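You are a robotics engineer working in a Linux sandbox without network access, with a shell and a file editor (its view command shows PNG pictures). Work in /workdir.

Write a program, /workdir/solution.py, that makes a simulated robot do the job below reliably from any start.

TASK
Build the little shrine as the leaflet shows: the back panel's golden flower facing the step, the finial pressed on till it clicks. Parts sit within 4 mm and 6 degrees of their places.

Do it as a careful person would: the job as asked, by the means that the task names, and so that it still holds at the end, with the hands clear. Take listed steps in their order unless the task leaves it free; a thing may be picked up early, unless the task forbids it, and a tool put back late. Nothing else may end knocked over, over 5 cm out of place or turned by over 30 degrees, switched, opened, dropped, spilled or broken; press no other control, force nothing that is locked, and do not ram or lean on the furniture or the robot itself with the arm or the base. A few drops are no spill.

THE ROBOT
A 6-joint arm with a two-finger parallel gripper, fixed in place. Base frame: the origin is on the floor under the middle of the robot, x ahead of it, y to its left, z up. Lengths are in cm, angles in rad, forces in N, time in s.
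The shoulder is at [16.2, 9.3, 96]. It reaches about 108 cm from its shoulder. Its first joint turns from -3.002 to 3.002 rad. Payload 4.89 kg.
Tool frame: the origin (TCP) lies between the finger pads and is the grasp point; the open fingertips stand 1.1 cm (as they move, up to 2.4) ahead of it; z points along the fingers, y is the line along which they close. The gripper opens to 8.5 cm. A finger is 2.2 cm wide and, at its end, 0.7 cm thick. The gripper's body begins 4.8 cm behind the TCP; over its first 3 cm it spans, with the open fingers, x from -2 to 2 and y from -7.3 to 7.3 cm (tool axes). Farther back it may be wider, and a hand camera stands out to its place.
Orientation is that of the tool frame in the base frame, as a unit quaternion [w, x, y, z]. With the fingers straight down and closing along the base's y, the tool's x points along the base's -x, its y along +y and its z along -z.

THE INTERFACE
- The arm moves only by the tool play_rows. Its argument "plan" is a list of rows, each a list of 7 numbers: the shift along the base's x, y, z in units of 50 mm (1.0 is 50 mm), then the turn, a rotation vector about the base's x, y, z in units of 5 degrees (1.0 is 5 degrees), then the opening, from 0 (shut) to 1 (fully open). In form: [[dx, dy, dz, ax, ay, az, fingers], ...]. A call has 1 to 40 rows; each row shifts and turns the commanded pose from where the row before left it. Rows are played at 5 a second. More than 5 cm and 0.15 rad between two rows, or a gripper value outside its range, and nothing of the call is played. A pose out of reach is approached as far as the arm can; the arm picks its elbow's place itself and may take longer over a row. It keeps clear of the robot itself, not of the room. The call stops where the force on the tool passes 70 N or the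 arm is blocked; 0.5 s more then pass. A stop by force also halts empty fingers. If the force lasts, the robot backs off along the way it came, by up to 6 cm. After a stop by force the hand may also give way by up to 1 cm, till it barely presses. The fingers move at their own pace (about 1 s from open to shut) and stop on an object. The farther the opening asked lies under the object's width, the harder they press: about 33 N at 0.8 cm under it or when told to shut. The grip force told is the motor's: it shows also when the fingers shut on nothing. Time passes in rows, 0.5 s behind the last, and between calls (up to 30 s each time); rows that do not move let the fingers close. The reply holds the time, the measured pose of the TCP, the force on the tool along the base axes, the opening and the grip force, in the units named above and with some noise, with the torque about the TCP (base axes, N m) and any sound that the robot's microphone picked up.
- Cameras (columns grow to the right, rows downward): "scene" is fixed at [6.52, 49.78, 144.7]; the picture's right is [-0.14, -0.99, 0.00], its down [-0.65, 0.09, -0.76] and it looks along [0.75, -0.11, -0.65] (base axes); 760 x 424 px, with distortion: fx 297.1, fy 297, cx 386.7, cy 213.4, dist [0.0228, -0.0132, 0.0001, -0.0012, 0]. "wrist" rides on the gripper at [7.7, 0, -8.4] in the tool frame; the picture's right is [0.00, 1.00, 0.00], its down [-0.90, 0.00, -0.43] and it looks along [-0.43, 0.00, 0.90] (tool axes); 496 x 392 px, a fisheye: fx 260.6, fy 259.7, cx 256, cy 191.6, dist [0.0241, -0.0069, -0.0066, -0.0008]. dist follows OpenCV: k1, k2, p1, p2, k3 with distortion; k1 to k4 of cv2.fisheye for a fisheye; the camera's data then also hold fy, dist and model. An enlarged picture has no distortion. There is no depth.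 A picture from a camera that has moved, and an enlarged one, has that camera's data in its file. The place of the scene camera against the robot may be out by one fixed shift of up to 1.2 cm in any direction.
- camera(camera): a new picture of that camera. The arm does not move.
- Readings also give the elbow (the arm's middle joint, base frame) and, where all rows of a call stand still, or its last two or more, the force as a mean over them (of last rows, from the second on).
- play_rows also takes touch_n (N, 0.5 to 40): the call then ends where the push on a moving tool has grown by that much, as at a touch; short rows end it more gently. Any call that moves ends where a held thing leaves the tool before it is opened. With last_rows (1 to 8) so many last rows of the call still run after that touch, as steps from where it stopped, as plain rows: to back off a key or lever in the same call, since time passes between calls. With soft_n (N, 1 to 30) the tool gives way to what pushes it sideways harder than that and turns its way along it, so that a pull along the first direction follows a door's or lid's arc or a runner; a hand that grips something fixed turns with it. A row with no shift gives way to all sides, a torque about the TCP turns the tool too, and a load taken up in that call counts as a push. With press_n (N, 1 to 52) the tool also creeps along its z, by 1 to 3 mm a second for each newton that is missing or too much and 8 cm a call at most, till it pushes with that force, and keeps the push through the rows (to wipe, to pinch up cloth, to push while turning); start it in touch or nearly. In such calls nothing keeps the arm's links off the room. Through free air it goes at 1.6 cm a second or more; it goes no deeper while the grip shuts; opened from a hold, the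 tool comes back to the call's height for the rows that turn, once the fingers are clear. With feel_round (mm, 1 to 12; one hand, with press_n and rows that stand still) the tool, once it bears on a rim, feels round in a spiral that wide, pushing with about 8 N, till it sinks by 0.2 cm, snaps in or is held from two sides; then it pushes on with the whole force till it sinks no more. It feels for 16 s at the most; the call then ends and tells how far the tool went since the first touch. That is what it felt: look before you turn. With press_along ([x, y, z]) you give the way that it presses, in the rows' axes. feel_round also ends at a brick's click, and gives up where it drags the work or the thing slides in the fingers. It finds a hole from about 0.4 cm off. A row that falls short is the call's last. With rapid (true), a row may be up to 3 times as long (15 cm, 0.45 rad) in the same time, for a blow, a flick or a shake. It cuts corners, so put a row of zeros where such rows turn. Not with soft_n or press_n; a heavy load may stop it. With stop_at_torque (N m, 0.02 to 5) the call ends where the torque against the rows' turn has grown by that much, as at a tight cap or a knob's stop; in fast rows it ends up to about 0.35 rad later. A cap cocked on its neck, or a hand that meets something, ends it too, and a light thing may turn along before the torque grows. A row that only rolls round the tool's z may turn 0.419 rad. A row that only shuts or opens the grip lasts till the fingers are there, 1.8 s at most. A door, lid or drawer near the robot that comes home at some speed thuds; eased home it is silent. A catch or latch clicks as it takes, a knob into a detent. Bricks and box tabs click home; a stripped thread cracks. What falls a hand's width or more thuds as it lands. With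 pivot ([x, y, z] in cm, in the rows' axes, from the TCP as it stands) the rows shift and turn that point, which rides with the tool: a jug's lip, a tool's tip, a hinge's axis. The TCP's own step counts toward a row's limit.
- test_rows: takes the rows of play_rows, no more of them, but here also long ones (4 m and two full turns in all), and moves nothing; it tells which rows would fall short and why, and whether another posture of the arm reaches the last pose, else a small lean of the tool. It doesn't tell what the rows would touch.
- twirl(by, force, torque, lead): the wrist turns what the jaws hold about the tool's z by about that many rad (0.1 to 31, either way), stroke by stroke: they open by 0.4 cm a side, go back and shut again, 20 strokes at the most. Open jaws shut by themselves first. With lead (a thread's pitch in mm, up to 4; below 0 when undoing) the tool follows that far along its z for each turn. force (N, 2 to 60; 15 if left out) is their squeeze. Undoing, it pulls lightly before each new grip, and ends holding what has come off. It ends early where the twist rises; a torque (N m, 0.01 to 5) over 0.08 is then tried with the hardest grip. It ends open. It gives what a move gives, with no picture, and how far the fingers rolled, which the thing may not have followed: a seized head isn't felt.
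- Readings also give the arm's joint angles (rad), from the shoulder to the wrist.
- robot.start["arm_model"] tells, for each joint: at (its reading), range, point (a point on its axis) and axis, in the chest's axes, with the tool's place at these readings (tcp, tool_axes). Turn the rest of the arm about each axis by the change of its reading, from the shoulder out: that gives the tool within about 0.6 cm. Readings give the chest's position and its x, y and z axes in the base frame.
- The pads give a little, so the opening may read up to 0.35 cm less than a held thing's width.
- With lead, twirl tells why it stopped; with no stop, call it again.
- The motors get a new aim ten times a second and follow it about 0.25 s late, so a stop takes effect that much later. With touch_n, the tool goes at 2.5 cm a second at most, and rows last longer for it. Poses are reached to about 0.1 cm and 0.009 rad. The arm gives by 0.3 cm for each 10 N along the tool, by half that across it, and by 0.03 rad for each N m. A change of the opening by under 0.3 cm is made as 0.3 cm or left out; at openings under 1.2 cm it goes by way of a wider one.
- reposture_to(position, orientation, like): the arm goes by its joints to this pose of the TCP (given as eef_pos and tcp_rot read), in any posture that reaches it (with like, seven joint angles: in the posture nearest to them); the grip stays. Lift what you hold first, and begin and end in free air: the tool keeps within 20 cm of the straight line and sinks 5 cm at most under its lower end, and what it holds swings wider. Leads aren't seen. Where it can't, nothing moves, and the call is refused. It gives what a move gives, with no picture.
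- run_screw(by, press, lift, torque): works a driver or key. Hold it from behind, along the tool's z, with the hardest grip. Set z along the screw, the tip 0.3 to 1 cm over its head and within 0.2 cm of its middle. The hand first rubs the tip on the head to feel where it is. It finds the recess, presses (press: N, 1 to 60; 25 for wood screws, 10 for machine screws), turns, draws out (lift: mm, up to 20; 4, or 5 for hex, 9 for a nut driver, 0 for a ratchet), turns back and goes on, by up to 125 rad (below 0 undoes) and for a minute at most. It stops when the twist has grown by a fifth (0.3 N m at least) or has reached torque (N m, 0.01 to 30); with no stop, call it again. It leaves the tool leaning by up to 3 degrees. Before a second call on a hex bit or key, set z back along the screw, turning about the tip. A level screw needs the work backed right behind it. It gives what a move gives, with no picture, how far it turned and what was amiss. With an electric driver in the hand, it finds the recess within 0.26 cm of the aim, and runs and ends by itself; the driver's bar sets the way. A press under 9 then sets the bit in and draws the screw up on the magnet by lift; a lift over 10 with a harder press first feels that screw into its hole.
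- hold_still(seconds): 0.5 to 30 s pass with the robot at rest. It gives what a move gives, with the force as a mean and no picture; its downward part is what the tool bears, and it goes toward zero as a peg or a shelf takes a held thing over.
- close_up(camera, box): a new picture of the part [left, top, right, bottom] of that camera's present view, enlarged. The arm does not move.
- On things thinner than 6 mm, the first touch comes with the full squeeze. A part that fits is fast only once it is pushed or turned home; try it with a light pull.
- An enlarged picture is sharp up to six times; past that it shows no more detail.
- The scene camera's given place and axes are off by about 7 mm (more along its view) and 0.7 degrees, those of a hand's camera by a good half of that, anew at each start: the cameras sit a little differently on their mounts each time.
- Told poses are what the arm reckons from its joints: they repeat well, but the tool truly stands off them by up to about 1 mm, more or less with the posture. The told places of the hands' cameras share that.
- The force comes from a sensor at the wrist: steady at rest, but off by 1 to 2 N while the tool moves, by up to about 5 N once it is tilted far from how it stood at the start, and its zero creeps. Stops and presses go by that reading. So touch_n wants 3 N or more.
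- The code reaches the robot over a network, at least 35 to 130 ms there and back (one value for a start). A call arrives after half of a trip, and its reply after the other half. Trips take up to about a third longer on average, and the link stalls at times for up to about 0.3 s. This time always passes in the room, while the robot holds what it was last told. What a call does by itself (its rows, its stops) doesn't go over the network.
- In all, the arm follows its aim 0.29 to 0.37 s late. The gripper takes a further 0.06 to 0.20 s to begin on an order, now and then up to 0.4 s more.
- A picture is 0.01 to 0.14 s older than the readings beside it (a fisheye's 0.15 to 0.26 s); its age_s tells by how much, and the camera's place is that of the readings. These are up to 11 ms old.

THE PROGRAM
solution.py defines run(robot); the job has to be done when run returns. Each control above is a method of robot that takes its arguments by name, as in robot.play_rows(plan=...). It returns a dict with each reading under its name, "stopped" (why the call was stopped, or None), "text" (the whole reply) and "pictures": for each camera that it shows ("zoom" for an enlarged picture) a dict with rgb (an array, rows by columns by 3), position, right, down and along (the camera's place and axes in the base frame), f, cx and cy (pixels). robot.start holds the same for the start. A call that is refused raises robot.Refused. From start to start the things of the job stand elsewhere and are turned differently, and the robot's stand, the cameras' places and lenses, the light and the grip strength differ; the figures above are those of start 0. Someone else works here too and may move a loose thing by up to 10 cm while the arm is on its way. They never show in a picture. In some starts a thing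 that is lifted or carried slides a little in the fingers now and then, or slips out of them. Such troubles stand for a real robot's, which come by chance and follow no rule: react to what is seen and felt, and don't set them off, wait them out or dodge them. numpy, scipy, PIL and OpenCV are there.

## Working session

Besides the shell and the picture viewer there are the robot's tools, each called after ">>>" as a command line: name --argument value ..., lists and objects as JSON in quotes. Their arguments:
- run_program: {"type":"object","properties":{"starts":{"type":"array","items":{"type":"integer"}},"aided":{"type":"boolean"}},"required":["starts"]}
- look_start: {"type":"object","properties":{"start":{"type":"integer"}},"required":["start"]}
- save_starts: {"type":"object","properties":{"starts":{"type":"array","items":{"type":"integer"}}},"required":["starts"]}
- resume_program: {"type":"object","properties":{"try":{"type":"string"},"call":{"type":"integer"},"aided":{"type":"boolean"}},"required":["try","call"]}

Start 0 reads:
time: 0.0
eef_pos: [50.41, -28.58, 98.99]
tcp_rot: [0.0, 0.001, 1.0, 0.001]
contact_force: [0.0, 0.0, 0.0]
wrist_torque: [0.0, 0.0, 0.0]
gripper_width: 8.52
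grip_force: 0.1
joint angles: [-0.829, 0.115, 0.0, 1.848, 1.963, 1.569, -0.827]
elbow: [9.79, -3.1, 138.2]
chest position: [0.01, 0.0, 96.0]
chest axes: [[1.0, 0.0, 0.0], [0.0, 1.0, 0.0], [0.0, 0.0, 1.0]]
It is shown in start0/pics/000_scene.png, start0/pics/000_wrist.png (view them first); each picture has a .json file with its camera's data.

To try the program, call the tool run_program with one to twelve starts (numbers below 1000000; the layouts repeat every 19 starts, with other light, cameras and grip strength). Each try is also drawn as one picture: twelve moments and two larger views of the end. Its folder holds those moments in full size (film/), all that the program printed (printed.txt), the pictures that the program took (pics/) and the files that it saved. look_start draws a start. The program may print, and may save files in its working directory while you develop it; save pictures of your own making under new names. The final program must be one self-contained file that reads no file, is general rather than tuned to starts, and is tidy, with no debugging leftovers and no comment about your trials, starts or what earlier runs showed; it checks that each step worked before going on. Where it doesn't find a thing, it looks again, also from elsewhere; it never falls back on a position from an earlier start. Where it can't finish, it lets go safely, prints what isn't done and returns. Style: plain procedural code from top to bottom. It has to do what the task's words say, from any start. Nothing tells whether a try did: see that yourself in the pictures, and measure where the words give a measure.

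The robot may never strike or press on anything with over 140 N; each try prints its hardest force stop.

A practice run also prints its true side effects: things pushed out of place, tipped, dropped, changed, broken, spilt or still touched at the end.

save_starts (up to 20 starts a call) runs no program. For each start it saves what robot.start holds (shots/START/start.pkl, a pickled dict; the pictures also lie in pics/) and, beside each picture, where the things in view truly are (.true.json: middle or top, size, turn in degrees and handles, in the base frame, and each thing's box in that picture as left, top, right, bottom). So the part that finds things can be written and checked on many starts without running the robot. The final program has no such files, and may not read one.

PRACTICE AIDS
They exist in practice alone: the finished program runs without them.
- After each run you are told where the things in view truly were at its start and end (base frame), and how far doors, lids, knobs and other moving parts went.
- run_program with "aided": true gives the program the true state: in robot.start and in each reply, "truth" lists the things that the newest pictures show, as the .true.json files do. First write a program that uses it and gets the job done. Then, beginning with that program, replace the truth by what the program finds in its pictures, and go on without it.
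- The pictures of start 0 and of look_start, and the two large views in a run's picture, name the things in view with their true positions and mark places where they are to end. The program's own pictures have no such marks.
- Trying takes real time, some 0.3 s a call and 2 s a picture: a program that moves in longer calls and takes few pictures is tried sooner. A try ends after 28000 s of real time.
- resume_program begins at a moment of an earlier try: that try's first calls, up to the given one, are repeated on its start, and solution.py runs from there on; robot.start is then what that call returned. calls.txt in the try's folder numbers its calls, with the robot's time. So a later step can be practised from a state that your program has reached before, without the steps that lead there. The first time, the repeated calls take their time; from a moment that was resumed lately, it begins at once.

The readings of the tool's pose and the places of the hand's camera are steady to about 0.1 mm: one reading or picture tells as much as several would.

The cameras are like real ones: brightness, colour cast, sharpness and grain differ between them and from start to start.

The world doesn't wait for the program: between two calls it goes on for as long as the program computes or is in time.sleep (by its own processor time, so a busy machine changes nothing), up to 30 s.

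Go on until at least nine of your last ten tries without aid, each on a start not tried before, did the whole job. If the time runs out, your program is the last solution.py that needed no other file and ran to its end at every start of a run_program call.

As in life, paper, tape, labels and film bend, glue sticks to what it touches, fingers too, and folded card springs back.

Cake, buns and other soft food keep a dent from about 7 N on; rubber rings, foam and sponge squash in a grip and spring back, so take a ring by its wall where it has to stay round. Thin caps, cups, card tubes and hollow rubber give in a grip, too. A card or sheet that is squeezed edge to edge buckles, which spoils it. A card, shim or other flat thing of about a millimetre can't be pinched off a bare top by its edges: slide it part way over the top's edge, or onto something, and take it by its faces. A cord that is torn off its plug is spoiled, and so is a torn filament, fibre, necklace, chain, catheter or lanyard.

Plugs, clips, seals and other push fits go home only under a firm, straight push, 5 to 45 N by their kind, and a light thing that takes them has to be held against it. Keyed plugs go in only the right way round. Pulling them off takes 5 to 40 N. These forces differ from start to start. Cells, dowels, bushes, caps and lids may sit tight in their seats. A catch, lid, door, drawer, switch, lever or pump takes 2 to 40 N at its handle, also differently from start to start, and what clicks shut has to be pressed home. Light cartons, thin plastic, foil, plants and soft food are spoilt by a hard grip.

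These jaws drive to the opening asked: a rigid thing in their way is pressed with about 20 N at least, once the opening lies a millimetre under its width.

```bash
cd /workdir; ls -laR . | head -50; cat start0/pics/*.json; nproc; free -g
```

```text
.:
total 16
drwxr-xr-x  4 agent agent 4096 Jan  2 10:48 .
drwxr-xr-x 22 root  root  4096 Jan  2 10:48 ..
drwxr-xr-x  2 agent agent 4096 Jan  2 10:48 pics
drwxr-xr-x  3 agent agent 4096 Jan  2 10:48 start0

./pics:
total 8
drwxr-xr-x 2 agent agent 4096 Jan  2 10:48 .
drwxr-xr-x 4 agent agent 4096 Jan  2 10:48 ..

./start0:
total 12
drwxr-xr-x 3 agent agent 4096 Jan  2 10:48 .
drwxr-xr-x 4 agent agent 4096 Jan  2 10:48 ..
drwxr-xr-x 2 agent agent 4096 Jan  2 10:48 pics

./start0/pics:
total 780
drwxr-xr-x 2 agent agent   4096 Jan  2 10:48 .
drwxr-xr-x 3 agent agent   4096 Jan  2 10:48 ..
-rw-r--r-- 1 agent agent    270 Jan  1  1970 000_scene.json
-rw-r--r-- 1 agent agent 462963 Jan  1  1970 000_scene.png
-rw-r--r-- 1 agent agent    272 Jan  1  1970 000_wrist.json
-rw-r--r-- 1 agent agent 314755 Jan  1  1970 000_wrist.png
{"position": [6.52, 49.78, 144.7], "right": [-0.1413, -0.99, 0.0], "down": [-0.6469, 0.0923, -0.757], "along": [0.7494, -0.107, -0.6534], "f": 297.1, "cx": 386.7, "cy": 213.4, "fy": 297.0, "dist": [0.0228, -0.0132, 0.0001, -0.0012, 0], "model": "radial", "age_s": 0.053}{"position": [42.74, -28.51, 107.47], "right": [0.0023, 1.0, 0.001], "down": [0.9029, -0.0025, 0.4298], "along": [0.4298, -0.0001, -0.9029], "f": 260.6, "cx": 256.0, "cy": 191.6, "fy": 259.7, "dist": [0.0241, -0.0069, -0.0066, -0.0008], "model": "fisheye", "age_s": 0.181}2
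               total        used        free      shared  buff/cache   available
Mem:               3           0           3           0           0           3
Swap:              0           0           0
```

View /workdir/start0/pics/000_scene.png

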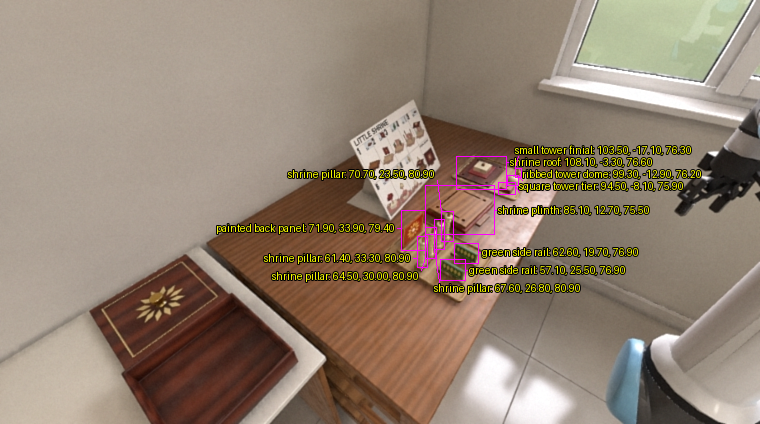

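View /workdir/start0/pics/000_wrist.png

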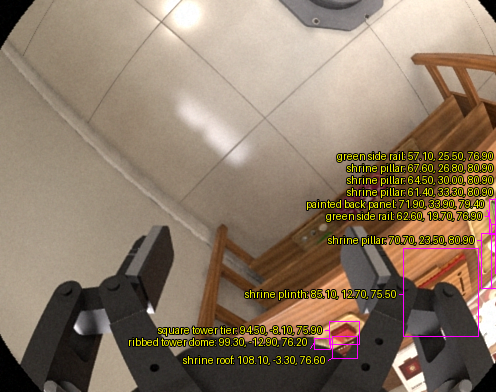

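>>> save_starts --starts '[0,1,2,3,4,5,6,7,8,9,10,11,12,13,14,15,16,17,18]'

```text
shots/0: start.pkl, pics/000_scene.true.json, pics/000_wrist.true.json
shots/1: start.pkl, pics/000_scene.true.json, pics/000_wrist.true.json
shots/2: start.pkl, pics/000_scene.true.json, pics/000_wrist.true.json
shots/3: start.pkl, pics/000_scene.true.json, pics/000_wrist.true.json
shots/4: start.pkl, pics/000_scene.true.json, pics/000_wrist.true.json
shots/5: start.pkl, pics/000_scene.true.json, pics/000_wrist.true.json
shots/6: start.pkl, pics/000_scene.true.json, pics/000_wrist.true.json
shots/7: start.pkl, pics/000_scene.true.json, pics/000_wrist.true.json
shots/8: start.pkl, pics/000_scene.true.json, pics/000_wrist.true.json
shots/9: start.pkl, pics/000_scene.true.json, pics/000_wrist.true.json
shots/10: start.pkl, pics/000_scene.true.json, pics/000_wrist.true.json
shots/11: start.pkl, pics/000_scene.true.json, pics/000_wrist.true.json
shots/12: start.pkl, pics/000_scene.true.json, pics/000_wrist.true.json
shots/13: start.pkl, pics/000_scene.true.json, pics/000_wrist.true.json
shots/14: start.pkl, pics/000_scene.true.json, pics/000_wrist.true.json
shots/15: start.pkl, pics/000_scene.true.json, pics/000_wrist.true.json
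shots/16: start.pkl, pics/000_scene.true.json, pics/000_wrist.true.json
shots/17: start.pkl, pics/000_scene.true.json, pics/000_wrist.true.json
shots/18: start.pkl, pics/000_scene.true.json, pics/000_wrist.true.json
```

```bash
cd /workdir; cat shots/0/pics/000_scene.true.json; echo; ls shots/0/pics; python3 -c "
import pickle
d=pickle.load(open('shots/0/start.pkl','rb'))
for k,v in d.items():
    if k=='pictures':
        for c,p in v.items(): print(c,{a:(b if a!='rgb' else b.shape) for a,b in p.items()})
    else: print(k,v)
"; python3 -V; python3 -c "import cv2,scipy,numpy;print(cv2.__version__,scipy.__version__,numpy.__version__)"; pip list 2>/dev/null
```

```text
{"time_s": 0.0, "things": [{"name": "shrine plinth", "centre": [85.1, 12.7, 75.5], "size": [20.2, 18.0, 3.0], "yaw": -50.0, "tilt": 0, "foot_top_z": [74.0, 77.0], "box": [425, 185, 494, 234]}, {"name": "shrine pillar", "centre": [61.4, 33.3, 80.9], "size": [2.2, 2.2, 12.5], "yaw": -47.0, "tilt": 0, "foot_top_z": [74.7, 87.2], "box": [417, 236, 427, 267]}, {"name": "shrine pillar", "centre": [64.5, 30.0, 80.9], "size": [2.2, 2.2, 12.5], "yaw": -47.0, "tilt": 0, "foot_top_z": [74.7, 87.2], "box": [425, 227, 436, 258]}, {"name": "shrine pillar", "centre": [67.6, 26.8, 80.9], "size": [2.2, 2.2, 12.5], "yaw": -47.0, "tilt": 0, "foot_top_z": [74.7, 87.2], "box": [434, 219, 444, 249]}, {"name": "shrine pillar", "centre": [70.7, 23.5, 80.9], "size": [2.2, 2.2, 12.5], "yaw": -47.0, "tilt": 0, "foot_top_z": [74.7, 87.2], "box": [441, 211, 453, 241]}, {"name": "green side rail", "centre": [57.1, 25.5, 76.9], "size": [7.0, 0.6, 4.8], "yaw": 43.0, "tilt": 0, "foot_top_z": [74.5, 79.3], "box": [440, 259, 465, 280]}, {"name": "green side rail", "centre": [62.6, 19.7, 76.9], "size": [7.0, 0.6, 4.8], "yaw": 43.0, "tilt":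 0, "foot_top_z": [74.5, 79.3], "box": [454, 243, 478, 263]}, {"name": "painted back panel", "centre": [71.9, 33.9, 79.4], "size": [11.0, 0.6, 9.8], "yaw": -47.0, "tilt": 0, "foot_top_z": [74.5, 84.3], "box": [401, 210, 425, 250]}, {"name": "shrine roof", "centre": [108.1, -3.3, 76.6], "size": [18.4, 14.4, 4.3], "yaw": -45.0, "tilt": 0, "foot_top_z": [74.5, 78.8], "box": [456, 156, 506, 189]}, {"name": "square tower tier", "centre": [94.5, -8.1, 75.9], "size": [4.6, 4.6, 2.9], "yaw": -45.0, "tilt": 0, "foot_top_z": [74.5, 77.4], "box": [498, 182, 515, 194]}, {"name": "ribbed tower dome", "centre": [99.3, -12.9, 76.2], "size": [4.1, 4.1, 3.4], "yaw": -45.0, "tilt": 0, "foot_top_z": [74.5, 77.9], "box": [507, 175, 518, 185]}, {"name": "small tower finial", "centre": [103.5, -17.1, 76.3], "size": [1.9, 1.9, 3.6], "yaw": -45.0, "tilt": 0, "foot_top_z": [74.5, 78.1], "box": [515, 168, 521, 177]}]}
000_scene.json
000_scene.png
000_scene.true.json
000_wrist.json
000_wrist.png
000_wrist.true.json
stopped None
text time: 0.0
eef_pos: [50.41, -28.58, 98.99]
tcp_rot: [0.0, 0.001, 1.0, 0.001]
contact_force: [0.0, 0.0, 0.0]
wrist_torque: [0.0, 0.0, 0.0]
gripper_width: 8.52
grip_force: 0.1
joint angles: [-0.829, 0.115, 0.0, 1.848, 1.963, 1.569, -0.827]
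elbow: [9.79, -3.1, 138.2]
chest position: [0.01, 0.0, 96.0]
chest axes: [[1.0, 0.0, 0.0], [0.0, 1.0, 0.0], [0.0, 0.0, 1.0]]
time 0.0
eef_pos [50.41, -28.58, 98.99]
tcp_rot [0.0, 0.001, 1.0, 0.001]
contact_force [0.0, 0.0, 0.0]
wrist_torque [0.0, 0.0, 0.0]
gripper_width 8.52
grip_force 0.1
joint angles [-0.829, 0.115, 0.0, 1.848, 1.963, 1.569, -0.827]
elbow [9.79, -3.1, 138.2]
chest position [0.01, 0.0, 96.0]
chest axes [[1.0, 0.0, 0.0], [0.0, 1.0, 0.0], [0.0, 0.0, 1.0]]
scene {'position': array([  6.52,  49.78, 144.7 ]), 'right': array([-0.1413, -0.99  ,  0.    ]), 'down': array([-0.6469,  0.0923, -0.757 ]), 'along': array([ 0.7494, -0.107 , -0.6534]), 'f': 297.1, 'cx': 386.7, 'cy': 213.4, 'fy': 297.0, 'dist': array([ 0.0228, -0.0132,  0.0001, -0.0012,  0.    ]), 'model': 'radial', 'age_s': 0.053, 'rgb': (424, 760, 3)}
wrist {'position': array([ 42.74, -28.51, 107.47]), 'right': array([0.0023, 1.    , 0.001 ]), 'down': array([ 0.9029, -0.0025,  0.4298]), 'along': array([ 4.298e-01, -1.000e-04, -9.029e-01]), 'f': 260.6, 'cx': 256.0, 'cy': 191.6, 'fy': 259.7, 'dist': array([ 0.0241, -0.0069, -0.0066, -0.0008]), 'model': 'fisheye', 'age_s': 0.181, 'rgb': (392, 496, 3)}
arm_model {'at': [-0.82851, 0.11589, 0.0, 1.8483, 1.96315, 1.56957, -0.82746], 'range': [[-2.96706, 2.96706], [-1.65806, 1.95477], [0.0, 0.0], [0.03491, 2.86234], [-1.15192, 4.76475], [-2.96706, 2.96706], [-3.05433, 3.05433]], 'point': [[6.0, 0.0, 0.0], [16.17, 9.33, 0.0], [16.17, 9.33, 0.0], [9.84, -3.15, 42.22], [34.31, -29.83, 27.19], [43.67, -21.24, 27.19], [50.43, -28.6, 17.18]], 'axis': [[0.0, 0.0, 1.0], [0.7369, 0.676, 0.0], [0.0, 0.0, 0.0], [0.7369, 0.676, 0.0], [-0.7369, -0.676, 0.0], [-0.676, 0.7369, 0.0011], [0.0002, 0.0016, -1.0]], 'slides': [False, False, False, False, False, False, False], 'tcp':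 [50.43, -28.57, 2.98], 'tool_axes': [[-1.0, 0.001, -0.0002], [0.001, 1.0, 0.0016], [0.0002, 0.0016, -1.0]]}
Python 3.13.15
4.12.0 1.16.1 2.3.5
```

```bash
cd /workdir; python3 -c "
import pickle,json,numpy as np
from PIL import Image
ims=[]
for s in range(19):
    d=pickle.load(open(f'shots/{s}/start.pkl','rb'))
    t=json.load(open(f'shots/{s}/pics/000_scene.true.json'))
    print('START',s,d['eef_pos'],d['tcp_rot'],d['chest position'],d['pictures']['scene']['position'],d['pictures']['scene']['along'],d['pictures']['scene']['f'],d['pictures']['scene']['rgb'].shape, d['pictures']['wrist']['f'],d['pictures']['wrist']['rgb'].shape)
    for x in t['things']: print('   ',x['name'],x['centre'],x['size'],x['yaw'],x['foot_top_z'])
    ims.append(d['pictures']['scene']['rgb'])
for k in range(0,19,6):
    W=Image.new('RGB',(1520,424*3))
    for i,im in enumerate(ims[k:k+6]): W.paste(Image.fromarray(im),((i%2)*760,(i//2)*424))
    W.save(f'/tmp/m{k}.png')
"
```

```text
START 0 [50.41, -28.58, 98.99] [0.0, 0.001, 1.0, 0.001] [0.01, 0.0, 96.0] [  6.52  49.78 144.7 ] [ 0.7494 -0.107  -0.6534] 297.1 (424, 760, 3) 260.6 (392, 496, 3)
    shrine plinth [85.1, 12.7, 75.5] [20.2, 18.0, 3.0] -50.0 [74.0, 77.0]
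    shrine pillar [61.4, 33.3, 80.9] [2.2, 2.2, 12.5] -47.0 [74.7, 87.2]
    shrine pillar [64.5, 30.0, 80.9] [2.2, 2.2, 12.5] -47.0 [74.7, 87.2]
    shrine pillar [67.6, 26.8, 80.9] [2.2, 2.2, 12.5] -47.0 [74.7, 87.2]
    shrine pillar [70.7, 23.5, 80.9] [2.2, 2.2, 12.5] -47.0 [74.7, 87.2]
    green side rail [57.1, 25.5, 76.9] [7.0, 0.6, 4.8] 43.0 [74.5, 79.3]
    green side rail [62.6, 19.7, 76.9] [7.0, 0.6, 4.8] 43.0 [74.5, 79.3]
    painted back panel [71.9, 33.9, 79.4] [11.0, 0.6, 9.8] -47.0 [74.5, 84.3]
    shrine roof [108.1, -3.3, 76.6] [18.4, 14.4, 4.3] -45.0 [74.5, 78.8]
    square tower tier [94.5, -8.1, 75.9] [4.6, 4.6, 2.9] -45.0 [74.5, 77.4]
    ribbed tower dome [99.3, -12.9, 76.2] [4.1, 4.1, 3.4] -45.0 [74.5, 77.9]
    small tower finial [103.5, -17.1, 76.3] [1.9, 1.9, 3.6] -45.0 [74.5, 78.1]
START 1 [46.1, 23.63, 107.56] [0.001, 0.0, 1.0, 0.0] [0.01, -0.01, 95.99] [ 41.39 -48.88 129.08] [ 0.6921  0.5552 -0.4614] 301.0 (424, 760, 3) 260.6 (392, 496, 3)
    shrine plinth [72.7, 12.4, 75.5] [20.2, 18.0, 3.0] -41.0 [74.0, 77.0]
    shrine pillar [48.3, 33.8, 80.9] [2.2, 2.2, 12.5] -45.0 [74.7, 87.2]
    shrine pillar [51.4, 30.6, 80.9] [2.2, 2.2, 12.5] -45.0 [74.7, 87.2]
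    shrine pillar [54.6, 27.4, 80.9] [2.2, 2.2, 12.5] -45.0 [74.7, 87.2]
    shrine pillar [57.8, 24.2, 80.9] [2.2, 2.2, 12.5] -45.0 [74.7, 87.2]
    green side rail [44.2, 25.8, 76.9] [7.0, 0.6, 4.8] 45.0 [74.5, 79.3]
    green side rail [49.9, 20.2, 76.9] [7.0, 0.6, 4.8] 45.0 [74.5, 79.3]
    painted back panel [58.7, 34.6, 79.4] [11.0, 0.6, 9.8] -45.0 [74.5, 84.3]
    shrine roof [93.9, -5.4, 76.6] [18.4, 14.4, 4.3] -56.0 [74.5, 78.8]
    square tower tier [79.7, -7.5, 75.9] [4.6, 4.6, 2.9] -56.0 [74.5, 77.4]
    ribbed tower dome [83.4, -13.1, 76.2] [4.1, 4.1, 3.4] -56.0 [74.5, 77.9]
    small tower finial [86.8, -18.1, 76.3] [1.9, 1.9, 3.6] -56.0 [74.5, 78.1]
    shrine pillar tray [52.0, 27.9, 74.9] [21.0, 27.0, 1.9] -45.0 [74.0, 75.9]
START 2 [38.28, 29.07, 108.69] [0.0, 0.0, 1.0, 0.0] [0.01, -0.01, 96.01] [ 41.45 -48.87 145.18] [ 0.7194  0.5578 -0.4139] 279.0 (424, 760, 3) 260.6 (392, 496, 3)
    shrine plinth [76.9, 10.9, 75.5] [20.2, 18.0, 3.0] -44.0 [74.0, 77.0]
    shrine pillar [54.4, 33.8, 80.9] [2.2, 2.2, 12.5] -48.0 [74.7, 87.2]
    shrine pillar [57.4, 30.5, 80.9] [2.2, 2.2, 12.5] -48.0 [74.7, 87.2]
    shrine pillar [60.4, 27.2, 80.9] [2.2, 2.2, 12.5] -48.0 [74.7, 87.2]
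    shrine pillar [63.5, 23.8, 80.9] [2.2, 2.2, 12.5] -48.0 [74.7, 87.2]
    green side rail [49.9, 26.0, 76.9] [7.0, 0.6, 4.8] 42.0 [74.5, 79.3]
    green side rail [55.3, 20.1, 76.9] [7.0, 0.6, 4.8] 42.0 [74.5, 79.3]
    painted back panel [64.8, 34.2, 79.4] [11.0, 0.6, 9.8] -48.0 [74.5, 84.3]
    shrine roof [100.7, -4.0, 76.6] [18.4, 14.4, 4.3] -43.0 [74.5, 78.8]
    square tower tier [87.3, -9.4, 75.9] [4.6, 4.6, 2.9] -43.0 [74.5, 77.4]
    ribbed tower dome [92.2, -13.9, 76.2] [4.1, 4.1, 3.4] -43.0 [74.5, 77.9]
    small tower finial [96.6, -18.0, 76.3] [1.9, 1.9, 3.6] -43.0 [74.5, 78.1]
    shrine pillar tray [57.8, 27.8, 74.9] [21.0, 27.0, 1.9] -48.0 [74.0, 75.9]
START 3 [44.21, -7.35, 104.74] [-0.001, -0.001, 1.0, 0.0] [-0.01, -0.01, 96.01] [ 40.37 -63.11 145.44] [ 0.1831  0.9407 -0.2854] 282.3 (424, 760, 3) 260.6 (392, 496, 3)
    shrine plinth [85.4, 3.9, 75.5] [20.2, 18.0, 3.0] -41.0 [74.0, 77.0]
    shrine pillar [59.6, 24.8, 80.9] [2.2, 2.2, 12.5] -41.0 [74.7, 87.2]
    shrine pillar [63.0, 21.9, 80.9] [2.2, 2.2, 12.5] -41.0 [74.7, 87.2]
    shrine pillar [66.3, 18.9, 80.9] [2.2, 2.2, 12.5] -41.0 [74.7, 87.2]
    shrine pillar [69.7, 15.9, 80.9] [2.2, 2.2, 12.5] -41.0 [74.7, 87.2]
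    green side rail [56.0, 16.7, 76.9] [7.0, 0.6, 4.8] 49.0 [74.5, 79.3]
    green side rail [62.0, 11.4, 76.9] [7.0, 0.6, 4.8] 49.0 [74.5, 79.3]
    painted back panel [69.9, 26.4, 79.4] [11.0, 0.6, 9.8] -41.0 [74.5, 84.3]
    shrine roof [107.5, -10.4, 76.6] [18.4, 14.4, 4.3] -43.0 [74.5, 78.8]
    square tower tier [94.1, -15.7, 75.9] [4.6, 4.6, 2.9] -43.0 [74.5, 77.4]
    ribbed tower dome [99.0, -20.2, 76.2] [4.1, 4.1, 3.4] -43.0 [74.5, 77.9]
    small tower finial [103.4, -24.3, 76.3] [1.9, 1.9, 3.6] -43.0 [74.5, 78.1]
    shrine pillar tray [63.6, 19.2, 74.9] [21.0, 27.0, 1.9] -41.0 [74.0, 75.9]
START 4 [40.7, -21.87, 105.57] [0.001, 0.002, 1.0, 0.001] [0.02, 0.01, 96.02] [  6.72 -64.78 128.98] [ 0.8537  0.1059 -0.5099] 258.6 (424, 760, 3) 260.6 (392, 496, 3)
    shrine plinth [70.0, 10.2, 75.5] [20.2, 18.0, 3.0] -50.0 [74.0, 77.0]
    shrine pillar [48.4, 33.0, 80.9] [2.2, 2.2, 12.5] -54.0 [74.7, 87.2]
    shrine pillar [51.0, 29.3, 80.9] [2.2, 2.2, 12.5] -54.0 [74.7, 87.2]
    shrine pillar [53.6, 25.7, 80.9] [2.2, 2.2, 12.5] -54.0 [74.7, 87.2]
    shrine pillar [56.2, 22.0, 80.9] [2.2, 2.2, 12.5] -54.0 [74.7, 87.2]
    green side rail [43.1, 25.8, 76.9] [7.0, 0.6, 4.8] 36.0 [74.5, 79.3]
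    green side rail [47.7, 19.3, 76.9] [7.0, 0.6, 4.8] 36.0 [74.5, 79.3]
    painted back panel [58.8, 32.2, 79.4] [11.0, 0.6, 9.8] -54.0 [74.5, 84.3]
    shrine roof [93.8, -5.7, 76.6] [18.4, 14.4, 4.3] -58.0 [74.5, 78.8]
    square tower tier [79.5, -7.2, 75.9] [4.6, 4.6, 2.9] -58.0 [74.5, 77.4]
    ribbed tower dome [83.0, -12.9, 76.2] [4.1, 4.1, 3.4] -58.0 [74.5, 77.9]
    small tower finial [86.2, -18.0, 76.3] [1.9, 1.9, 3.6] -58.0 [74.5, 78.1]
START 5 [51.26, 28.03, 103.64] [0.001, -0.001, 1.0, -0.001] [-0.01, 0.01, 95.98] [ 40.29 -63.37 128.87] [ 0.1465  0.8111 -0.5662] 299.9 (424, 760, 3) 260.6 (392, 496, 3)
    shrine plinth [82.3, 16.6, 75.5] [20.2, 18.0, 3.0] -52.0 [74.0, 77.0]
    shrine pillar [58.9, 37.3, 80.9] [2.2, 2.2, 12.5] -45.0 [74.7, 87.2]
    shrine pillar [62.0, 34.1, 80.9] [2.2, 2.2, 12.5] -45.0 [74.7, 87.2]
    shrine pillar [65.2, 30.9, 80.9] [2.2, 2.2, 12.5] -45.0 [74.7, 87.2]
    shrine pillar [68.4, 27.8, 80.9] [2.2, 2.2, 12.5] -45.0 [74.7, 87.2]
    green side rail [54.8, 29.3, 76.9] [7.0, 0.6, 4.8] 45.0 [74.5, 79.3]
    green side rail [60.5, 23.7, 76.9] [7.0, 0.6, 4.8] 45.0 [74.5, 79.3]
    painted back panel [69.3, 38.2, 79.4] [11.0, 0.6, 9.8] -45.0 [74.5, 84.3]
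    shrine roof [103.3, -3.5, 76.6] [18.4, 14.4, 4.3] -54.0 [74.5, 78.8]
    square tower tier [89.1, -6.1, 75.9] [4.6, 4.6, 2.9] -54.0 [74.5, 77.4]
    ribbed tower dome [93.0, -11.5, 76.2] [4.1, 4.1, 3.4] -54.0 [74.5, 77.9]
    small tower finial [96.5, -16.4, 76.3] [1.9, 1.9, 3.6] -54.0 [74.5, 78.1]
    shrine pillar tray [62.6, 31.5, 74.9] [21.0, 27.0, 1.9] -45.0 [74.0, 75.9]
START 6 [52.92, 18.43, 101.41] [0.0, 0.0, 1.0, 0.0] [-0.0, 0.01, 95.99] [ 23.15 -63.44 129.44] [ 0.57    0.7707 -0.285 ] 270.2 (424, 760, 3) 260.6 (392, 496, 3)
    shrine plinth [86.4, 4.7, 75.5] [20.2, 18.0, 3.0] -51.0 [74.0, 77.0]
    shrine pillar [61.5, 26.0, 80.9] [2.2, 2.2, 12.5] -46.0 [74.7, 87.2]
    shrine pillar [64.7, 22.8, 80.9] [2.2, 2.2, 12.5] -46.0 [74.7, 87.2]
    shrine pillar [67.8, 19.6, 80.9] [2.2, 2.2, 12.5] -46.0 [74.7, 87.2]
    shrine pillar [70.9, 16.4, 80.9] [2.2, 2.2, 12.5] -46.0 [74.7, 87.2]
    green side rail [57.3, 18.1, 76.9] [7.0, 0.6, 4.8] 44.0 [74.5, 79.3]
    green side rail [62.9, 12.4, 76.9] [7.0, 0.6, 4.8] 44.0 [74.5, 79.3]
    painted back panel [72.0, 26.8, 79.4] [11.0, 0.6, 9.8] -46.0 [74.5, 84.3]
    shrine roof [105.6, -12.3, 76.6] [18.4, 14.4, 4.3] -48.0 [74.5, 78.8]
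    square tower tier [91.8, -16.4, 75.9] [4.6, 4.6, 2.9] -48.0 [74.5, 77.4]
    ribbed tower dome [96.3, -21.4, 76.2] [4.1, 4.1, 3.4] -48.0 [74.5, 77.9]
    small tower finial [100.3, -25.8, 76.3] [1.9, 1.9, 3.6] -48.0 [74.5, 78.1]
    shrine pillar tray [65.2, 20.1, 74.9] [21.0, 27.0, 1.9] -46.0 [74.0, 75.9]
START 7 [62.36, -5.75, 107.24] [-0.001, 0.0, 1.0, 0.0] [-0.0, -0.0, 96.01] [  5.25 -48.47 144.73] [ 0.1279  0.7598 -0.6375] 331.0 (424, 760, 3) 260.6 (392, 496, 3)
    shrine plinth [76.4, 14.9, 75.5] [20.2, 18.0, 3.0] -38.0 [74.0, 77.0]
    shrine pillar [51.3, 37.5, 80.9] [2.2, 2.2, 12.5] -52.0 [74.7, 87.2]
    shrine pillar [54.1, 34.0, 80.9] [2.2, 2.2, 12.5] -52.0 [74.7, 87.2]
    shrine pillar [56.8, 30.4, 80.9] [2.2, 2.2, 12.5] -52.0 [74.7, 87.2]
    shrine pillar [59.6, 26.9, 80.9] [2.2, 2.2, 12.5] -52.0 [74.7, 87.2]
    green side rail [46.3, 30.2, 76.9] [7.0, 0.6, 4.8] 38.0 [74.5, 79.3]
    green side rail [51.2, 23.8, 76.9] [7.0, 0.6, 4.8] 38.0 [74.5, 79.3]
    painted back panel [61.8, 37.1, 79.4] [11.0, 0.6, 9.8] -52.0 [74.5, 84.3]
    shrine roof [96.8, 0.8, 76.6] [18.4, 14.4, 4.3] -45.0 [74.5, 78.8]
    square tower tier [83.2, -4.0, 75.9] [4.6, 4.6, 2.9] -45.0 [74.5, 77.4]
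    ribbed tower dome [88.0, -8.8, 76.2] [4.1, 4.1, 3.4] -45.0 [74.5, 77.9]
    small tower finial [92.2, -13.0, 76.3] [1.9, 1.9, 3.6] -45.0 [74.5, 78.1]
START 8 [63.0, 9.88, 107.41] [-0.001, -0.001, 1.0, 0.0] [0.0, -0.0, 96.0] [ 40.25 -63.42 144.78] [ 0.1269  0.7811 -0.6114] 275.6 (424, 760, 3) 260.6 (392, 496, 3)
    shrine plinth [86.9, 9.7, 75.5] [20.2, 18.0, 3.0] -44.0 [74.0, 77.0]
    shrine pillar [60.1, 32.4, 80.9] [2.2, 2.2, 12.5] -40.0 [74.7, 87.2]
    shrine pillar [63.6, 29.5, 80.9] [2.2, 2.2, 12.5] -40.0 [74.7, 87.2]
    shrine pillar [67.0, 26.6, 80.9] [2.2, 2.2, 12.5] -40.0 [74.7, 87.2]
    shrine pillar [70.5, 23.7, 80.9] [2.2, 2.2, 12.5] -40.0 [74.7, 87.2]
    green side rail [56.8, 24.1, 76.9] [7.0, 0.6, 4.8] 50.0 [74.5, 79.3]
    green side rail [62.9, 18.9, 76.9] [7.0, 0.6, 4.8] 50.0 [74.5, 79.3]
    painted back panel [70.4, 34.1, 79.4] [11.0, 0.6, 9.8] -40.0 [74.5, 84.3]
    shrine roof [107.5, -5.9, 76.6] [18.4, 14.4, 4.3] -45.0 [74.5, 78.8]
    square tower tier [93.9, -10.6, 75.9] [4.6, 4.6, 2.9] -45.0 [74.5, 77.4]
    ribbed tower dome [98.6, -15.4, 76.2] [4.1, 4.1, 3.4] -45.0 [74.5, 77.9]
    small tower finial [102.8, -19.7, 76.3] [1.9, 1.9, 3.6] -45.0 [74.5, 78.1]
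    shrine pillar tray [64.3, 26.9, 74.9] [21.0, 27.0, 1.9] -40.0 [74.0, 75.9]
START 9 [54.03, 14.9, 104.61] [0.0, 0.0, 1.0, 0.001] [-0.01, 0.0, 96.0] [ 22.9  -64.1  144.46] [ 0.4453  0.4496 -0.7744] 289.0 (424, 760, 3) 260.6 (392, 496, 3)
    shrine plinth [67.8, 8.8, 75.5] [20.2, 18.0, 3.0] -31.0 [74.0, 77.0]
    shrine pillar [43.1, 28.4, 80.9] [2.2, 2.2, 12.5] -47.0 [74.7, 87.2]
    shrine pillar [46.2, 25.1, 80.9] [2.2, 2.2, 12.5] -47.0 [74.7, 87.2]
    shrine pillar [49.3, 21.8, 80.9] [2.2, 2.2, 12.5] -47.0 [74.7, 87.2]
    shrine pillar [52.3, 18.5, 80.9] [2.2, 2.2, 12.5] -47.0 [74.7, 87.2]
    green side rail [38.8, 20.6, 76.9] [7.0, 0.6, 4.8] 43.0 [74.5, 79.3]
    green side rail [44.3, 14.7, 76.9] [7.0, 0.6, 4.8] 43.0 [74.5, 79.3]
    painted back panel [53.6, 28.9, 79.4] [11.0, 0.6, 9.8] -47.0 [74.5, 84.3]
    shrine roof [86.4, -8.8, 76.6] [18.4, 14.4, 4.3] -41.0 [74.5, 78.8]
    square tower tier [73.2, -14.5, 75.9] [4.6, 4.6, 2.9] -41.0 [74.5, 77.4]
    ribbed tower dome [78.2, -18.9, 76.2] [4.1, 4.1, 3.4] -41.0 [74.5, 77.9]
    small tower finial [82.7, -22.9, 76.3] [1.9, 1.9, 3.6] -41.0 [74.5, 78.1]
    shrine pillar tray [46.6, 22.4, 74.9] [21.0, 27.0, 1.9] -47.0 [74.0, 75.9]
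    little shrine leaflet [86.9, 29.4, 87.3] [42.0, 19.3, 26.5] -44.0 [74.0, 100.5]
START 10 [54.6, 12.58, 101.98] [0.0, 0.0, 1.0, 0.0] [0.0, 0.02, 95.99] [ 23.16  49.05 144.67] [ 0.5773 -0.4714 -0.6667] 316.5 (424, 760, 3) 260.6 (392, 496, 3)
    shrine plinth [88.4, 14.2, 75.5] [20.2, 18.0, 3.0] -56.0 [74.0, 77.0]
    shrine pillar [64.3, 36.3, 80.9] [2.2, 2.2, 12.5] -41.0 [74.7, 87.2]
    shrine pillar [67.7, 33.4, 80.9] [2.2, 2.2, 12.5] -41.0 [74.7, 87.2]
    shrine pillar [71.1, 30.5, 80.9] [2.2, 2.2, 12.5] -41.0 [74.7, 87.2]
    shrine pillar [74.5, 27.5, 80.9] [2.2, 2.2, 12.5] -41.0 [74.7, 87.2]
    green side rail [60.8, 28.1, 76.9] [7.0, 0.6, 4.8] 49.0 [74.5, 79.3]
    green side rail [66.9, 22.9, 76.9] [7.0, 0.6, 4.8] 49.0 [74.5, 79.3]
    painted back panel [74.6, 38.0, 79.4] [11.0, 0.6, 9.8] -41.0 [74.5, 84.3]
    shrine roof [111.2, -3.7, 76.6] [18.4, 14.4, 4.3] -56.0 [74.5, 78.8]
    square tower tier [97.0, -5.8, 75.9] [4.6, 4.6, 2.9] -56.0 [74.5, 77.4]
    ribbed tower dome [100.7, -11.4, 76.2] [4.1, 4.1, 3.4] -56.0 [74.5, 77.9]
    small tower finial [104.1, -16.4, 76.3] [1.9, 1.9, 3.6] -56.0 [74.5, 78.1]
    shrine pillar tray [68.4, 30.8, 74.9] [21.0, 27.0, 1.9] -41.0 [74.0, 75.9]
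START 11 [33.0, 31.82, 106.66] [0.0, 0.0, 1.0, 0.0] [0.0, -0.0, 96.0] [ 23.35 -48.57 129.55] [ 0.6677  0.7088 -0.2275] 328.5 (424, 760, 3) 260.6 (392, 496, 3)
    shrine plinth [88.9, 9.0, 75.5] [20.2, 18.0, 3.0] -48.0 [74.0, 77.0]
    shrine pillar [64.6, 29.7, 80.9] [2.2, 2.2, 12.5] -47.0 [74.7, 87.2]
    shrine pillar [67.7, 26.4, 80.9] [2.2, 2.2, 12.5] -47.0 [74.7, 87.2]
    shrine pillar [70.7, 23.1, 80.9] [2.2, 2.2, 12.5] -47.0 [74.7, 87.2]
    shrine pillar [73.8, 19.9, 80.9] [2.2, 2.2, 12.5] -47.0 [74.7, 87.2]
    green side rail [60.3, 21.9, 76.9] [7.0, 0.6, 4.8] 43.0 [74.5, 79.3]
    green side rail [65.7, 16.0, 76.9] [7.0, 0.6, 4.8] 43.0 [74.5, 79.3]
    painted back panel [75.0, 30.3, 79.4] [11.0, 0.6, 9.8] -47.0 [74.5, 84.3]
    shrine roof [108.8, -5.4, 76.6] [18.4, 14.4, 4.3] -40.0 [74.5, 78.8]
    square tower tier [95.7, -11.5, 75.9] [4.6, 4.6, 2.9] -40.0 [74.5, 77.4]
    ribbed tower dome [100.9, -15.7, 76.2] [4.1, 4.1, 3.4] -40.0 [74.5, 77.9]
    small tower finial [105.5, -19.6, 76.3] [1.9, 1.9, 3.6] -40.0 [74.5, 78.1]
START 12 [61.32, -7.88, 102.05] [0.0, 0.0, 1.0, 0.0] [0.01, -0.0, 95.99] [ 23.26  64.03 128.76] [ 0.6222 -0.4793 -0.619 ] 291.6 (424, 760, 3) 260.6 (392, 496, 3)
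    shrine plinth [83.9, 14.6, 75.5] [20.2, 18.0, 3.0] -49.0 [74.0, 77.0]
    shrine pillar [56.2, 35.5, 80.9] [2.2, 2.2, 12.5] -41.0 [74.7, 87.2]
    shrine pillar [59.7, 32.5, 80.9] [2.2, 2.2, 12.5] -41.0 [74.7, 87.2]
    shrine pillar [63.1, 29.6, 80.9] [2.2, 2.2, 12.5] -41.0 [74.7, 87.2]
    shrine pillar [66.5, 26.6, 80.9] [2.2, 2.2, 12.5] -41.0 [74.7, 87.2]
    green side rail [52.8, 27.2, 76.9] [7.0, 0.6, 4.8] 49.0 [74.5, 79.3]
    green side rail [58.8, 22.0, 76.9] [7.0, 0.6, 4.8] 49.0 [74.5, 79.3]
    painted back panel [66.6, 37.1, 79.4] [11.0, 0.6, 9.8] -41.0 [74.5, 84.3]
    shrine roof [103.6, -1.0, 76.6] [18.4, 14.4, 4.3] -44.0 [74.5, 78.8]
    square tower tier [90.2, -6.2, 75.9] [4.6, 4.6, 2.9] -44.0 [74.5, 77.4]
    ribbed tower dome [95.0, -10.8, 76.2] [4.1, 4.1, 3.4] -44.0 [74.5, 77.9]
    small tower finial [99.4, -15.0, 76.3] [1.9, 1.9, 3.6] -44.0 [74.5, 78.1]
START 13 [57.11, -30.19, 106.44] [0.0, 0.0, 1.0, 0.0] [0.01, 0.02, 95.98] [ 40.97 -63.64 128.88] [ 0.483   0.6725 -0.5608] 324.1 (424, 760, 3) 260.6 (392, 496, 3)
    shrine plinth [80.9, -0.3, 75.5] [20.2, 18.0, 3.0] -45.0 [74.0, 77.0]
    shrine pillar [57.7, 21.8, 80.9] [2.2, 2.2, 12.5] -44.0 [74.7, 87.2]
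    shrine pillar [61.0, 18.7, 80.9] [2.2, 2.2, 12.5] -44.0 [74.7, 87.2]
    shrine pillar [64.2, 15.6, 80.9] [2.2, 2.2, 12.5] -44.0 [74.7, 87.2]
    shrine pillar [67.5, 12.5, 80.9] [2.2, 2.2, 12.5] -44.0 [74.7, 87.2]
    green side rail [53.8, 13.7, 76.9] [7.0, 0.6, 4.8] 46.0 [74.5, 79.3]
    green side rail [59.6, 8.2, 76.9] [7.0, 0.6, 4.8] 46.0 [74.5, 79.3]
    painted back panel [68.1, 22.9, 79.4] [11.0, 0.6, 9.8] -44.0 [74.5, 84.3]
    shrine roof [100.3, -15.0, 76.6] [18.4, 14.4, 4.3] -40.0 [74.5, 78.8]
    square tower tier [87.2, -21.0, 75.9] [4.6, 4.6, 2.9] -40.0 [74.5, 77.4]
    ribbed tower dome [92.4, -25.3, 76.2] [4.1, 4.1, 3.4] -40.0 [74.5, 77.9]
    small tower finial [97.0, -29.1, 76.3] [1.9, 1.9, 3.6] -40.0 [74.5, 78.1]
START 14 [55.75, 5.73, 106.93] [0.0, 0.0, 1.0, 0.0] [-0.0, 0.01, 96.0] [ 40.92 -63.71 144.76] [ 0.4546  0.6374 -0.6222] 349.8 (424, 760, 3) 260.6 (392, 496, 3)
    shrine plinth [70.0, 11.1, 75.5] [20.2, 18.0, 3.0] -30.0 [74.0, 77.0]
    shrine pillar [48.3, 33.8, 80.9] [2.2, 2.2, 12.5] -45.0 [74.7, 87.2]
    shrine pillar [51.4, 30.6, 80.9] [2.2, 2.2, 12.5] -45.0 [74.7, 87.2]
    shrine pillar [54.6, 27.4, 80.9] [2.2, 2.2, 12.5] -45.0 [74.7, 87.2]
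    shrine pillar [57.8, 24.2, 80.9] [2.2, 2.2, 12.5] -45.0 [74.7, 87.2]
    green side rail [44.2, 25.8, 76.9] [7.0, 0.6, 4.8] 45.0 [74.5, 79.3]
    green side rail [49.9, 20.2, 76.9] [7.0, 0.6, 4.8] 45.0 [74.5, 79.3]
    painted back panel [58.7, 34.6, 79.4] [11.0, 0.6, 9.8] -45.0 [74.5, 84.3]
    shrine roof [92.8, -5.6, 76.6] [18.4, 14.4, 4.3] -53.0 [74.5, 78.8]
    square tower tier [78.6, -8.4, 75.9] [4.6, 4.6, 2.9] -53.0 [74.5, 77.4]
    ribbed tower dome [82.7, -13.8, 76.2] [4.1, 4.1, 3.4] -53.0 [74.5, 77.9]
    small tower finial [86.3, -18.6, 76.3] [1.9, 1.9, 3.6] -53.0 [74.5, 78.1]
    shrine pillar tray [52.0, 27.9, 74.9] [21.0, 27.0, 1.9] -45.0 [74.0, 75.9]
START 15 [51.85, 25.14, 100.4] [0.0, 0.0, 1.0, 0.0] [0.01, -0.01, 96.02] [  6.6  -64.65 144.83] [ 0.7915  0.1765 -0.5852] 304.3 (424, 760, 3) 260.6 (392, 496, 3)
    shrine plinth [77.5, 13.9, 75.5] [20.2, 18.0, 3.0] -48.0 [74.0, 77.0]
    shrine pillar [55.3, 33.8, 80.9] [2.2, 2.2, 12.5] -45.0 [74.7, 87.2]
    shrine pillar [58.5, 30.6, 80.9] [2.2, 2.2, 12.5] -45.0 [74.7, 87.2]
    shrine pillar [61.7, 27.4, 80.9] [2.2, 2.2, 12.5] -45.0 [74.7, 87.2]
    shrine pillar [64.9, 24.2, 80.9] [2.2, 2.2, 12.5] -45.0 [74.7, 87.2]
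    green side rail [51.3, 25.8, 76.9] [7.0, 0.6, 4.8] 45.0 [74.5, 79.3]
    green side rail [56.9, 20.2, 76.9] [7.0, 0.6, 4.8] 45.0 [74.5, 79.3]
    painted back panel [65.8, 34.6, 79.4] [11.0, 0.6, 9.8] -45.0 [74.5, 84.3]
    shrine roof [98.9, -3.3, 76.6] [18.4, 14.4, 4.3] -44.0 [74.5, 78.8]
    square tower tier [85.4, -8.3, 75.9] [4.6, 4.6, 2.9] -44.0 [74.5, 77.4]
    ribbed tower dome [90.2, -13.0, 76.2] [4.1, 4.1, 3.4] -44.0 [74.5, 77.9]
    small tower finial [94.5, -17.1, 76.3] [1.9, 1.9, 3.6] -44.0 [74.5, 78.1]
    shrine pillar tray [59.0, 27.9, 74.9] [21.0, 27.0, 1.9] -45.0 [74.0, 75.9]
START 16 [51.29, 4.18, 109.3] [0.001, 0.0, 1.0, -0.001] [0.0, 0.01, 96.01] [  6.74 -49.74 145.04] [ 0.8636  0.1315 -0.4866] 343.8 (424, 760, 3) 260.6 (392, 496, 3)
    shrine plinth [78.6, 13.3, 75.5] [20.2, 18.0, 3.0] -36.0 [74.0, 77.0]
    shrine pillar [53.5, 32.8, 80.9] [2.2, 2.2, 12.5] -40.0 [74.7, 87.2]
    shrine pillar [56.9, 29.9, 80.9] [2.2, 2.2, 12.5] -40.0 [74.7, 87.2]
    shrine pillar [60.4, 27.0, 80.9] [2.2, 2.2, 12.5] -40.0 [74.7, 87.2]
    shrine pillar [63.8, 24.1, 80.9] [2.2, 2.2, 12.5] -40.0 [74.7, 87.2]
    green side rail [50.1, 24.5, 76.9] [7.0, 0.6, 4.8] 50.0 [74.5, 79.3]
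    green side rail [56.2, 19.4, 76.9] [7.0, 0.6, 4.8] 50.0 [74.5, 79.3]
    painted back panel [63.8, 34.6, 79.4] [11.0, 0.6, 9.8] -40.0 [74.5, 84.3]
    shrine roof [98.1, -6.0, 76.6] [18.4, 14.4, 4.3] -29.0 [74.5, 78.8]
    square tower tier [86.3, -14.3, 75.9] [4.6, 4.6, 2.9] -29.0 [74.5, 77.4]
    ribbed tower dome [92.1, -17.5, 76.2] [4.1, 4.1, 3.4] -29.0 [74.5, 77.9]
    small tower finial [97.4, -20.5, 76.3] [1.9, 1.9, 3.6] -29.0 [74.5, 78.1]
    shrine pillar tray [57.7, 27.3, 74.9] [21.0, 27.0, 1.9] -40.0 [74.0, 75.9]
START 17 [55.64, -16.45, 106.97] [0.0, -0.001, 1.0, 0.0] [0.0, 0.0, 95.99] [  5.82 -48.39 145.11] [ 0.4048  0.7976 -0.4471] 329.4 (424, 760, 3) 260.6 (392, 496, 3)
    shrine plinth [82.5, 2.1, 75.5] [20.2, 18.0, 3.0] -35.0 [74.0, 77.0]
    shrine pillar [57.4, 22.2, 80.9] [2.2, 2.2, 12.5] -43.0 [74.7, 87.2]
    shrine pillar [60.7, 19.1, 80.9] [2.2, 2.2, 12.5] -43.0 [74.7, 87.2]
    shrine pillar [64.0, 16.1, 80.9] [2.2, 2.2, 12.5] -43.0 [74.7, 87.2]
    shrine pillar [67.4, 13.0, 80.9] [2.2, 2.2, 12.5] -43.0 [74.7, 87.2]
    green side rail [53.7, 14.0, 76.9] [7.0, 0.6, 4.8] 47.0 [74.5, 79.3]
    green side rail [59.6, 8.6, 76.9] [7.0, 0.6, 4.8] 47.0 [74.5, 79.3]
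    painted back panel [67.8, 23.5, 79.4] [11.0, 0.6, 9.8] -43.0 [74.5, 84.3]
    shrine roof [104.1, -15.1, 76.6] [18.4, 14.4, 4.3] -37.0 [74.5, 78.8]
    square tower tier [91.3, -21.7, 75.9] [4.6, 4.6, 2.9] -37.0 [74.5, 77.4]
    ribbed tower dome [96.6, -25.7, 76.2] [4.1, 4.1, 3.4] -37.0 [74.5, 77.9]
    small tower finial [101.4, -29.4, 76.3] [1.9, 1.9, 3.6] -37.0 [74.5, 78.1]
START 18 [50.62, 8.44, 106.52] [0.001, 0.0, 1.0, 0.0] [-0.0, 0.01, 95.98] [  6.9   50.51 129.55] [ 0.9403  0.2505 -0.2303] 252.5 (424, 760, 3) 260.6 (392, 496, 3)
    shrine plinth [82.6, 8.0, 75.5] [20.2, 18.0, 3.0] -44.0 [74.0, 77.0]
    shrine pillar [56.5, 27.6, 80.9] [2.2, 2.2, 12.5] -40.0 [74.7, 87.2]
    shrine pillar [60.0, 24.7, 80.9] [2.2, 2.2, 12.5] -40.0 [74.7, 87.2]
    shrine pillar [63.4, 21.9, 80.9] [2.2, 2.2, 12.5] -40.0 [74.7, 87.2]
    shrine pillar [66.9, 19.0, 80.9] [2.2, 2.2, 12.5] -40.0 [74.7, 87.2]
    green side rail [53.2, 19.3, 76.9] [7.0, 0.6, 4.8] 50.0 [74.5, 79.3]
    green side rail [59.3, 14.2, 76.9] [7.0, 0.6, 4.8] 50.0 [74.5, 79.3]
    painted back panel [66.8, 29.4, 79.4] [11.0, 0.6, 9.8] -40.0 [74.5, 84.3]
    shrine roof [104.2, -6.6, 76.6] [18.4, 14.4, 4.3] -47.0 [74.5, 78.8]
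    square tower tier [90.5, -11.0, 75.9] [4.6, 4.6, 2.9] -47.0 [74.5, 77.4]
    ribbed tower dome [95.0, -15.9, 76.2] [4.1, 4.1, 3.4] -47.0 [74.5, 77.9]
    small tower finial [99.1, -20.3, 76.3] [1.9, 1.9, 3.6] -47.0 [74.5, 78.1]
    shrine pillar tray [60.7, 22.1, 74.9] [21.0, 27.0, 1.9] -40.0 [74.0, 75.9]
```

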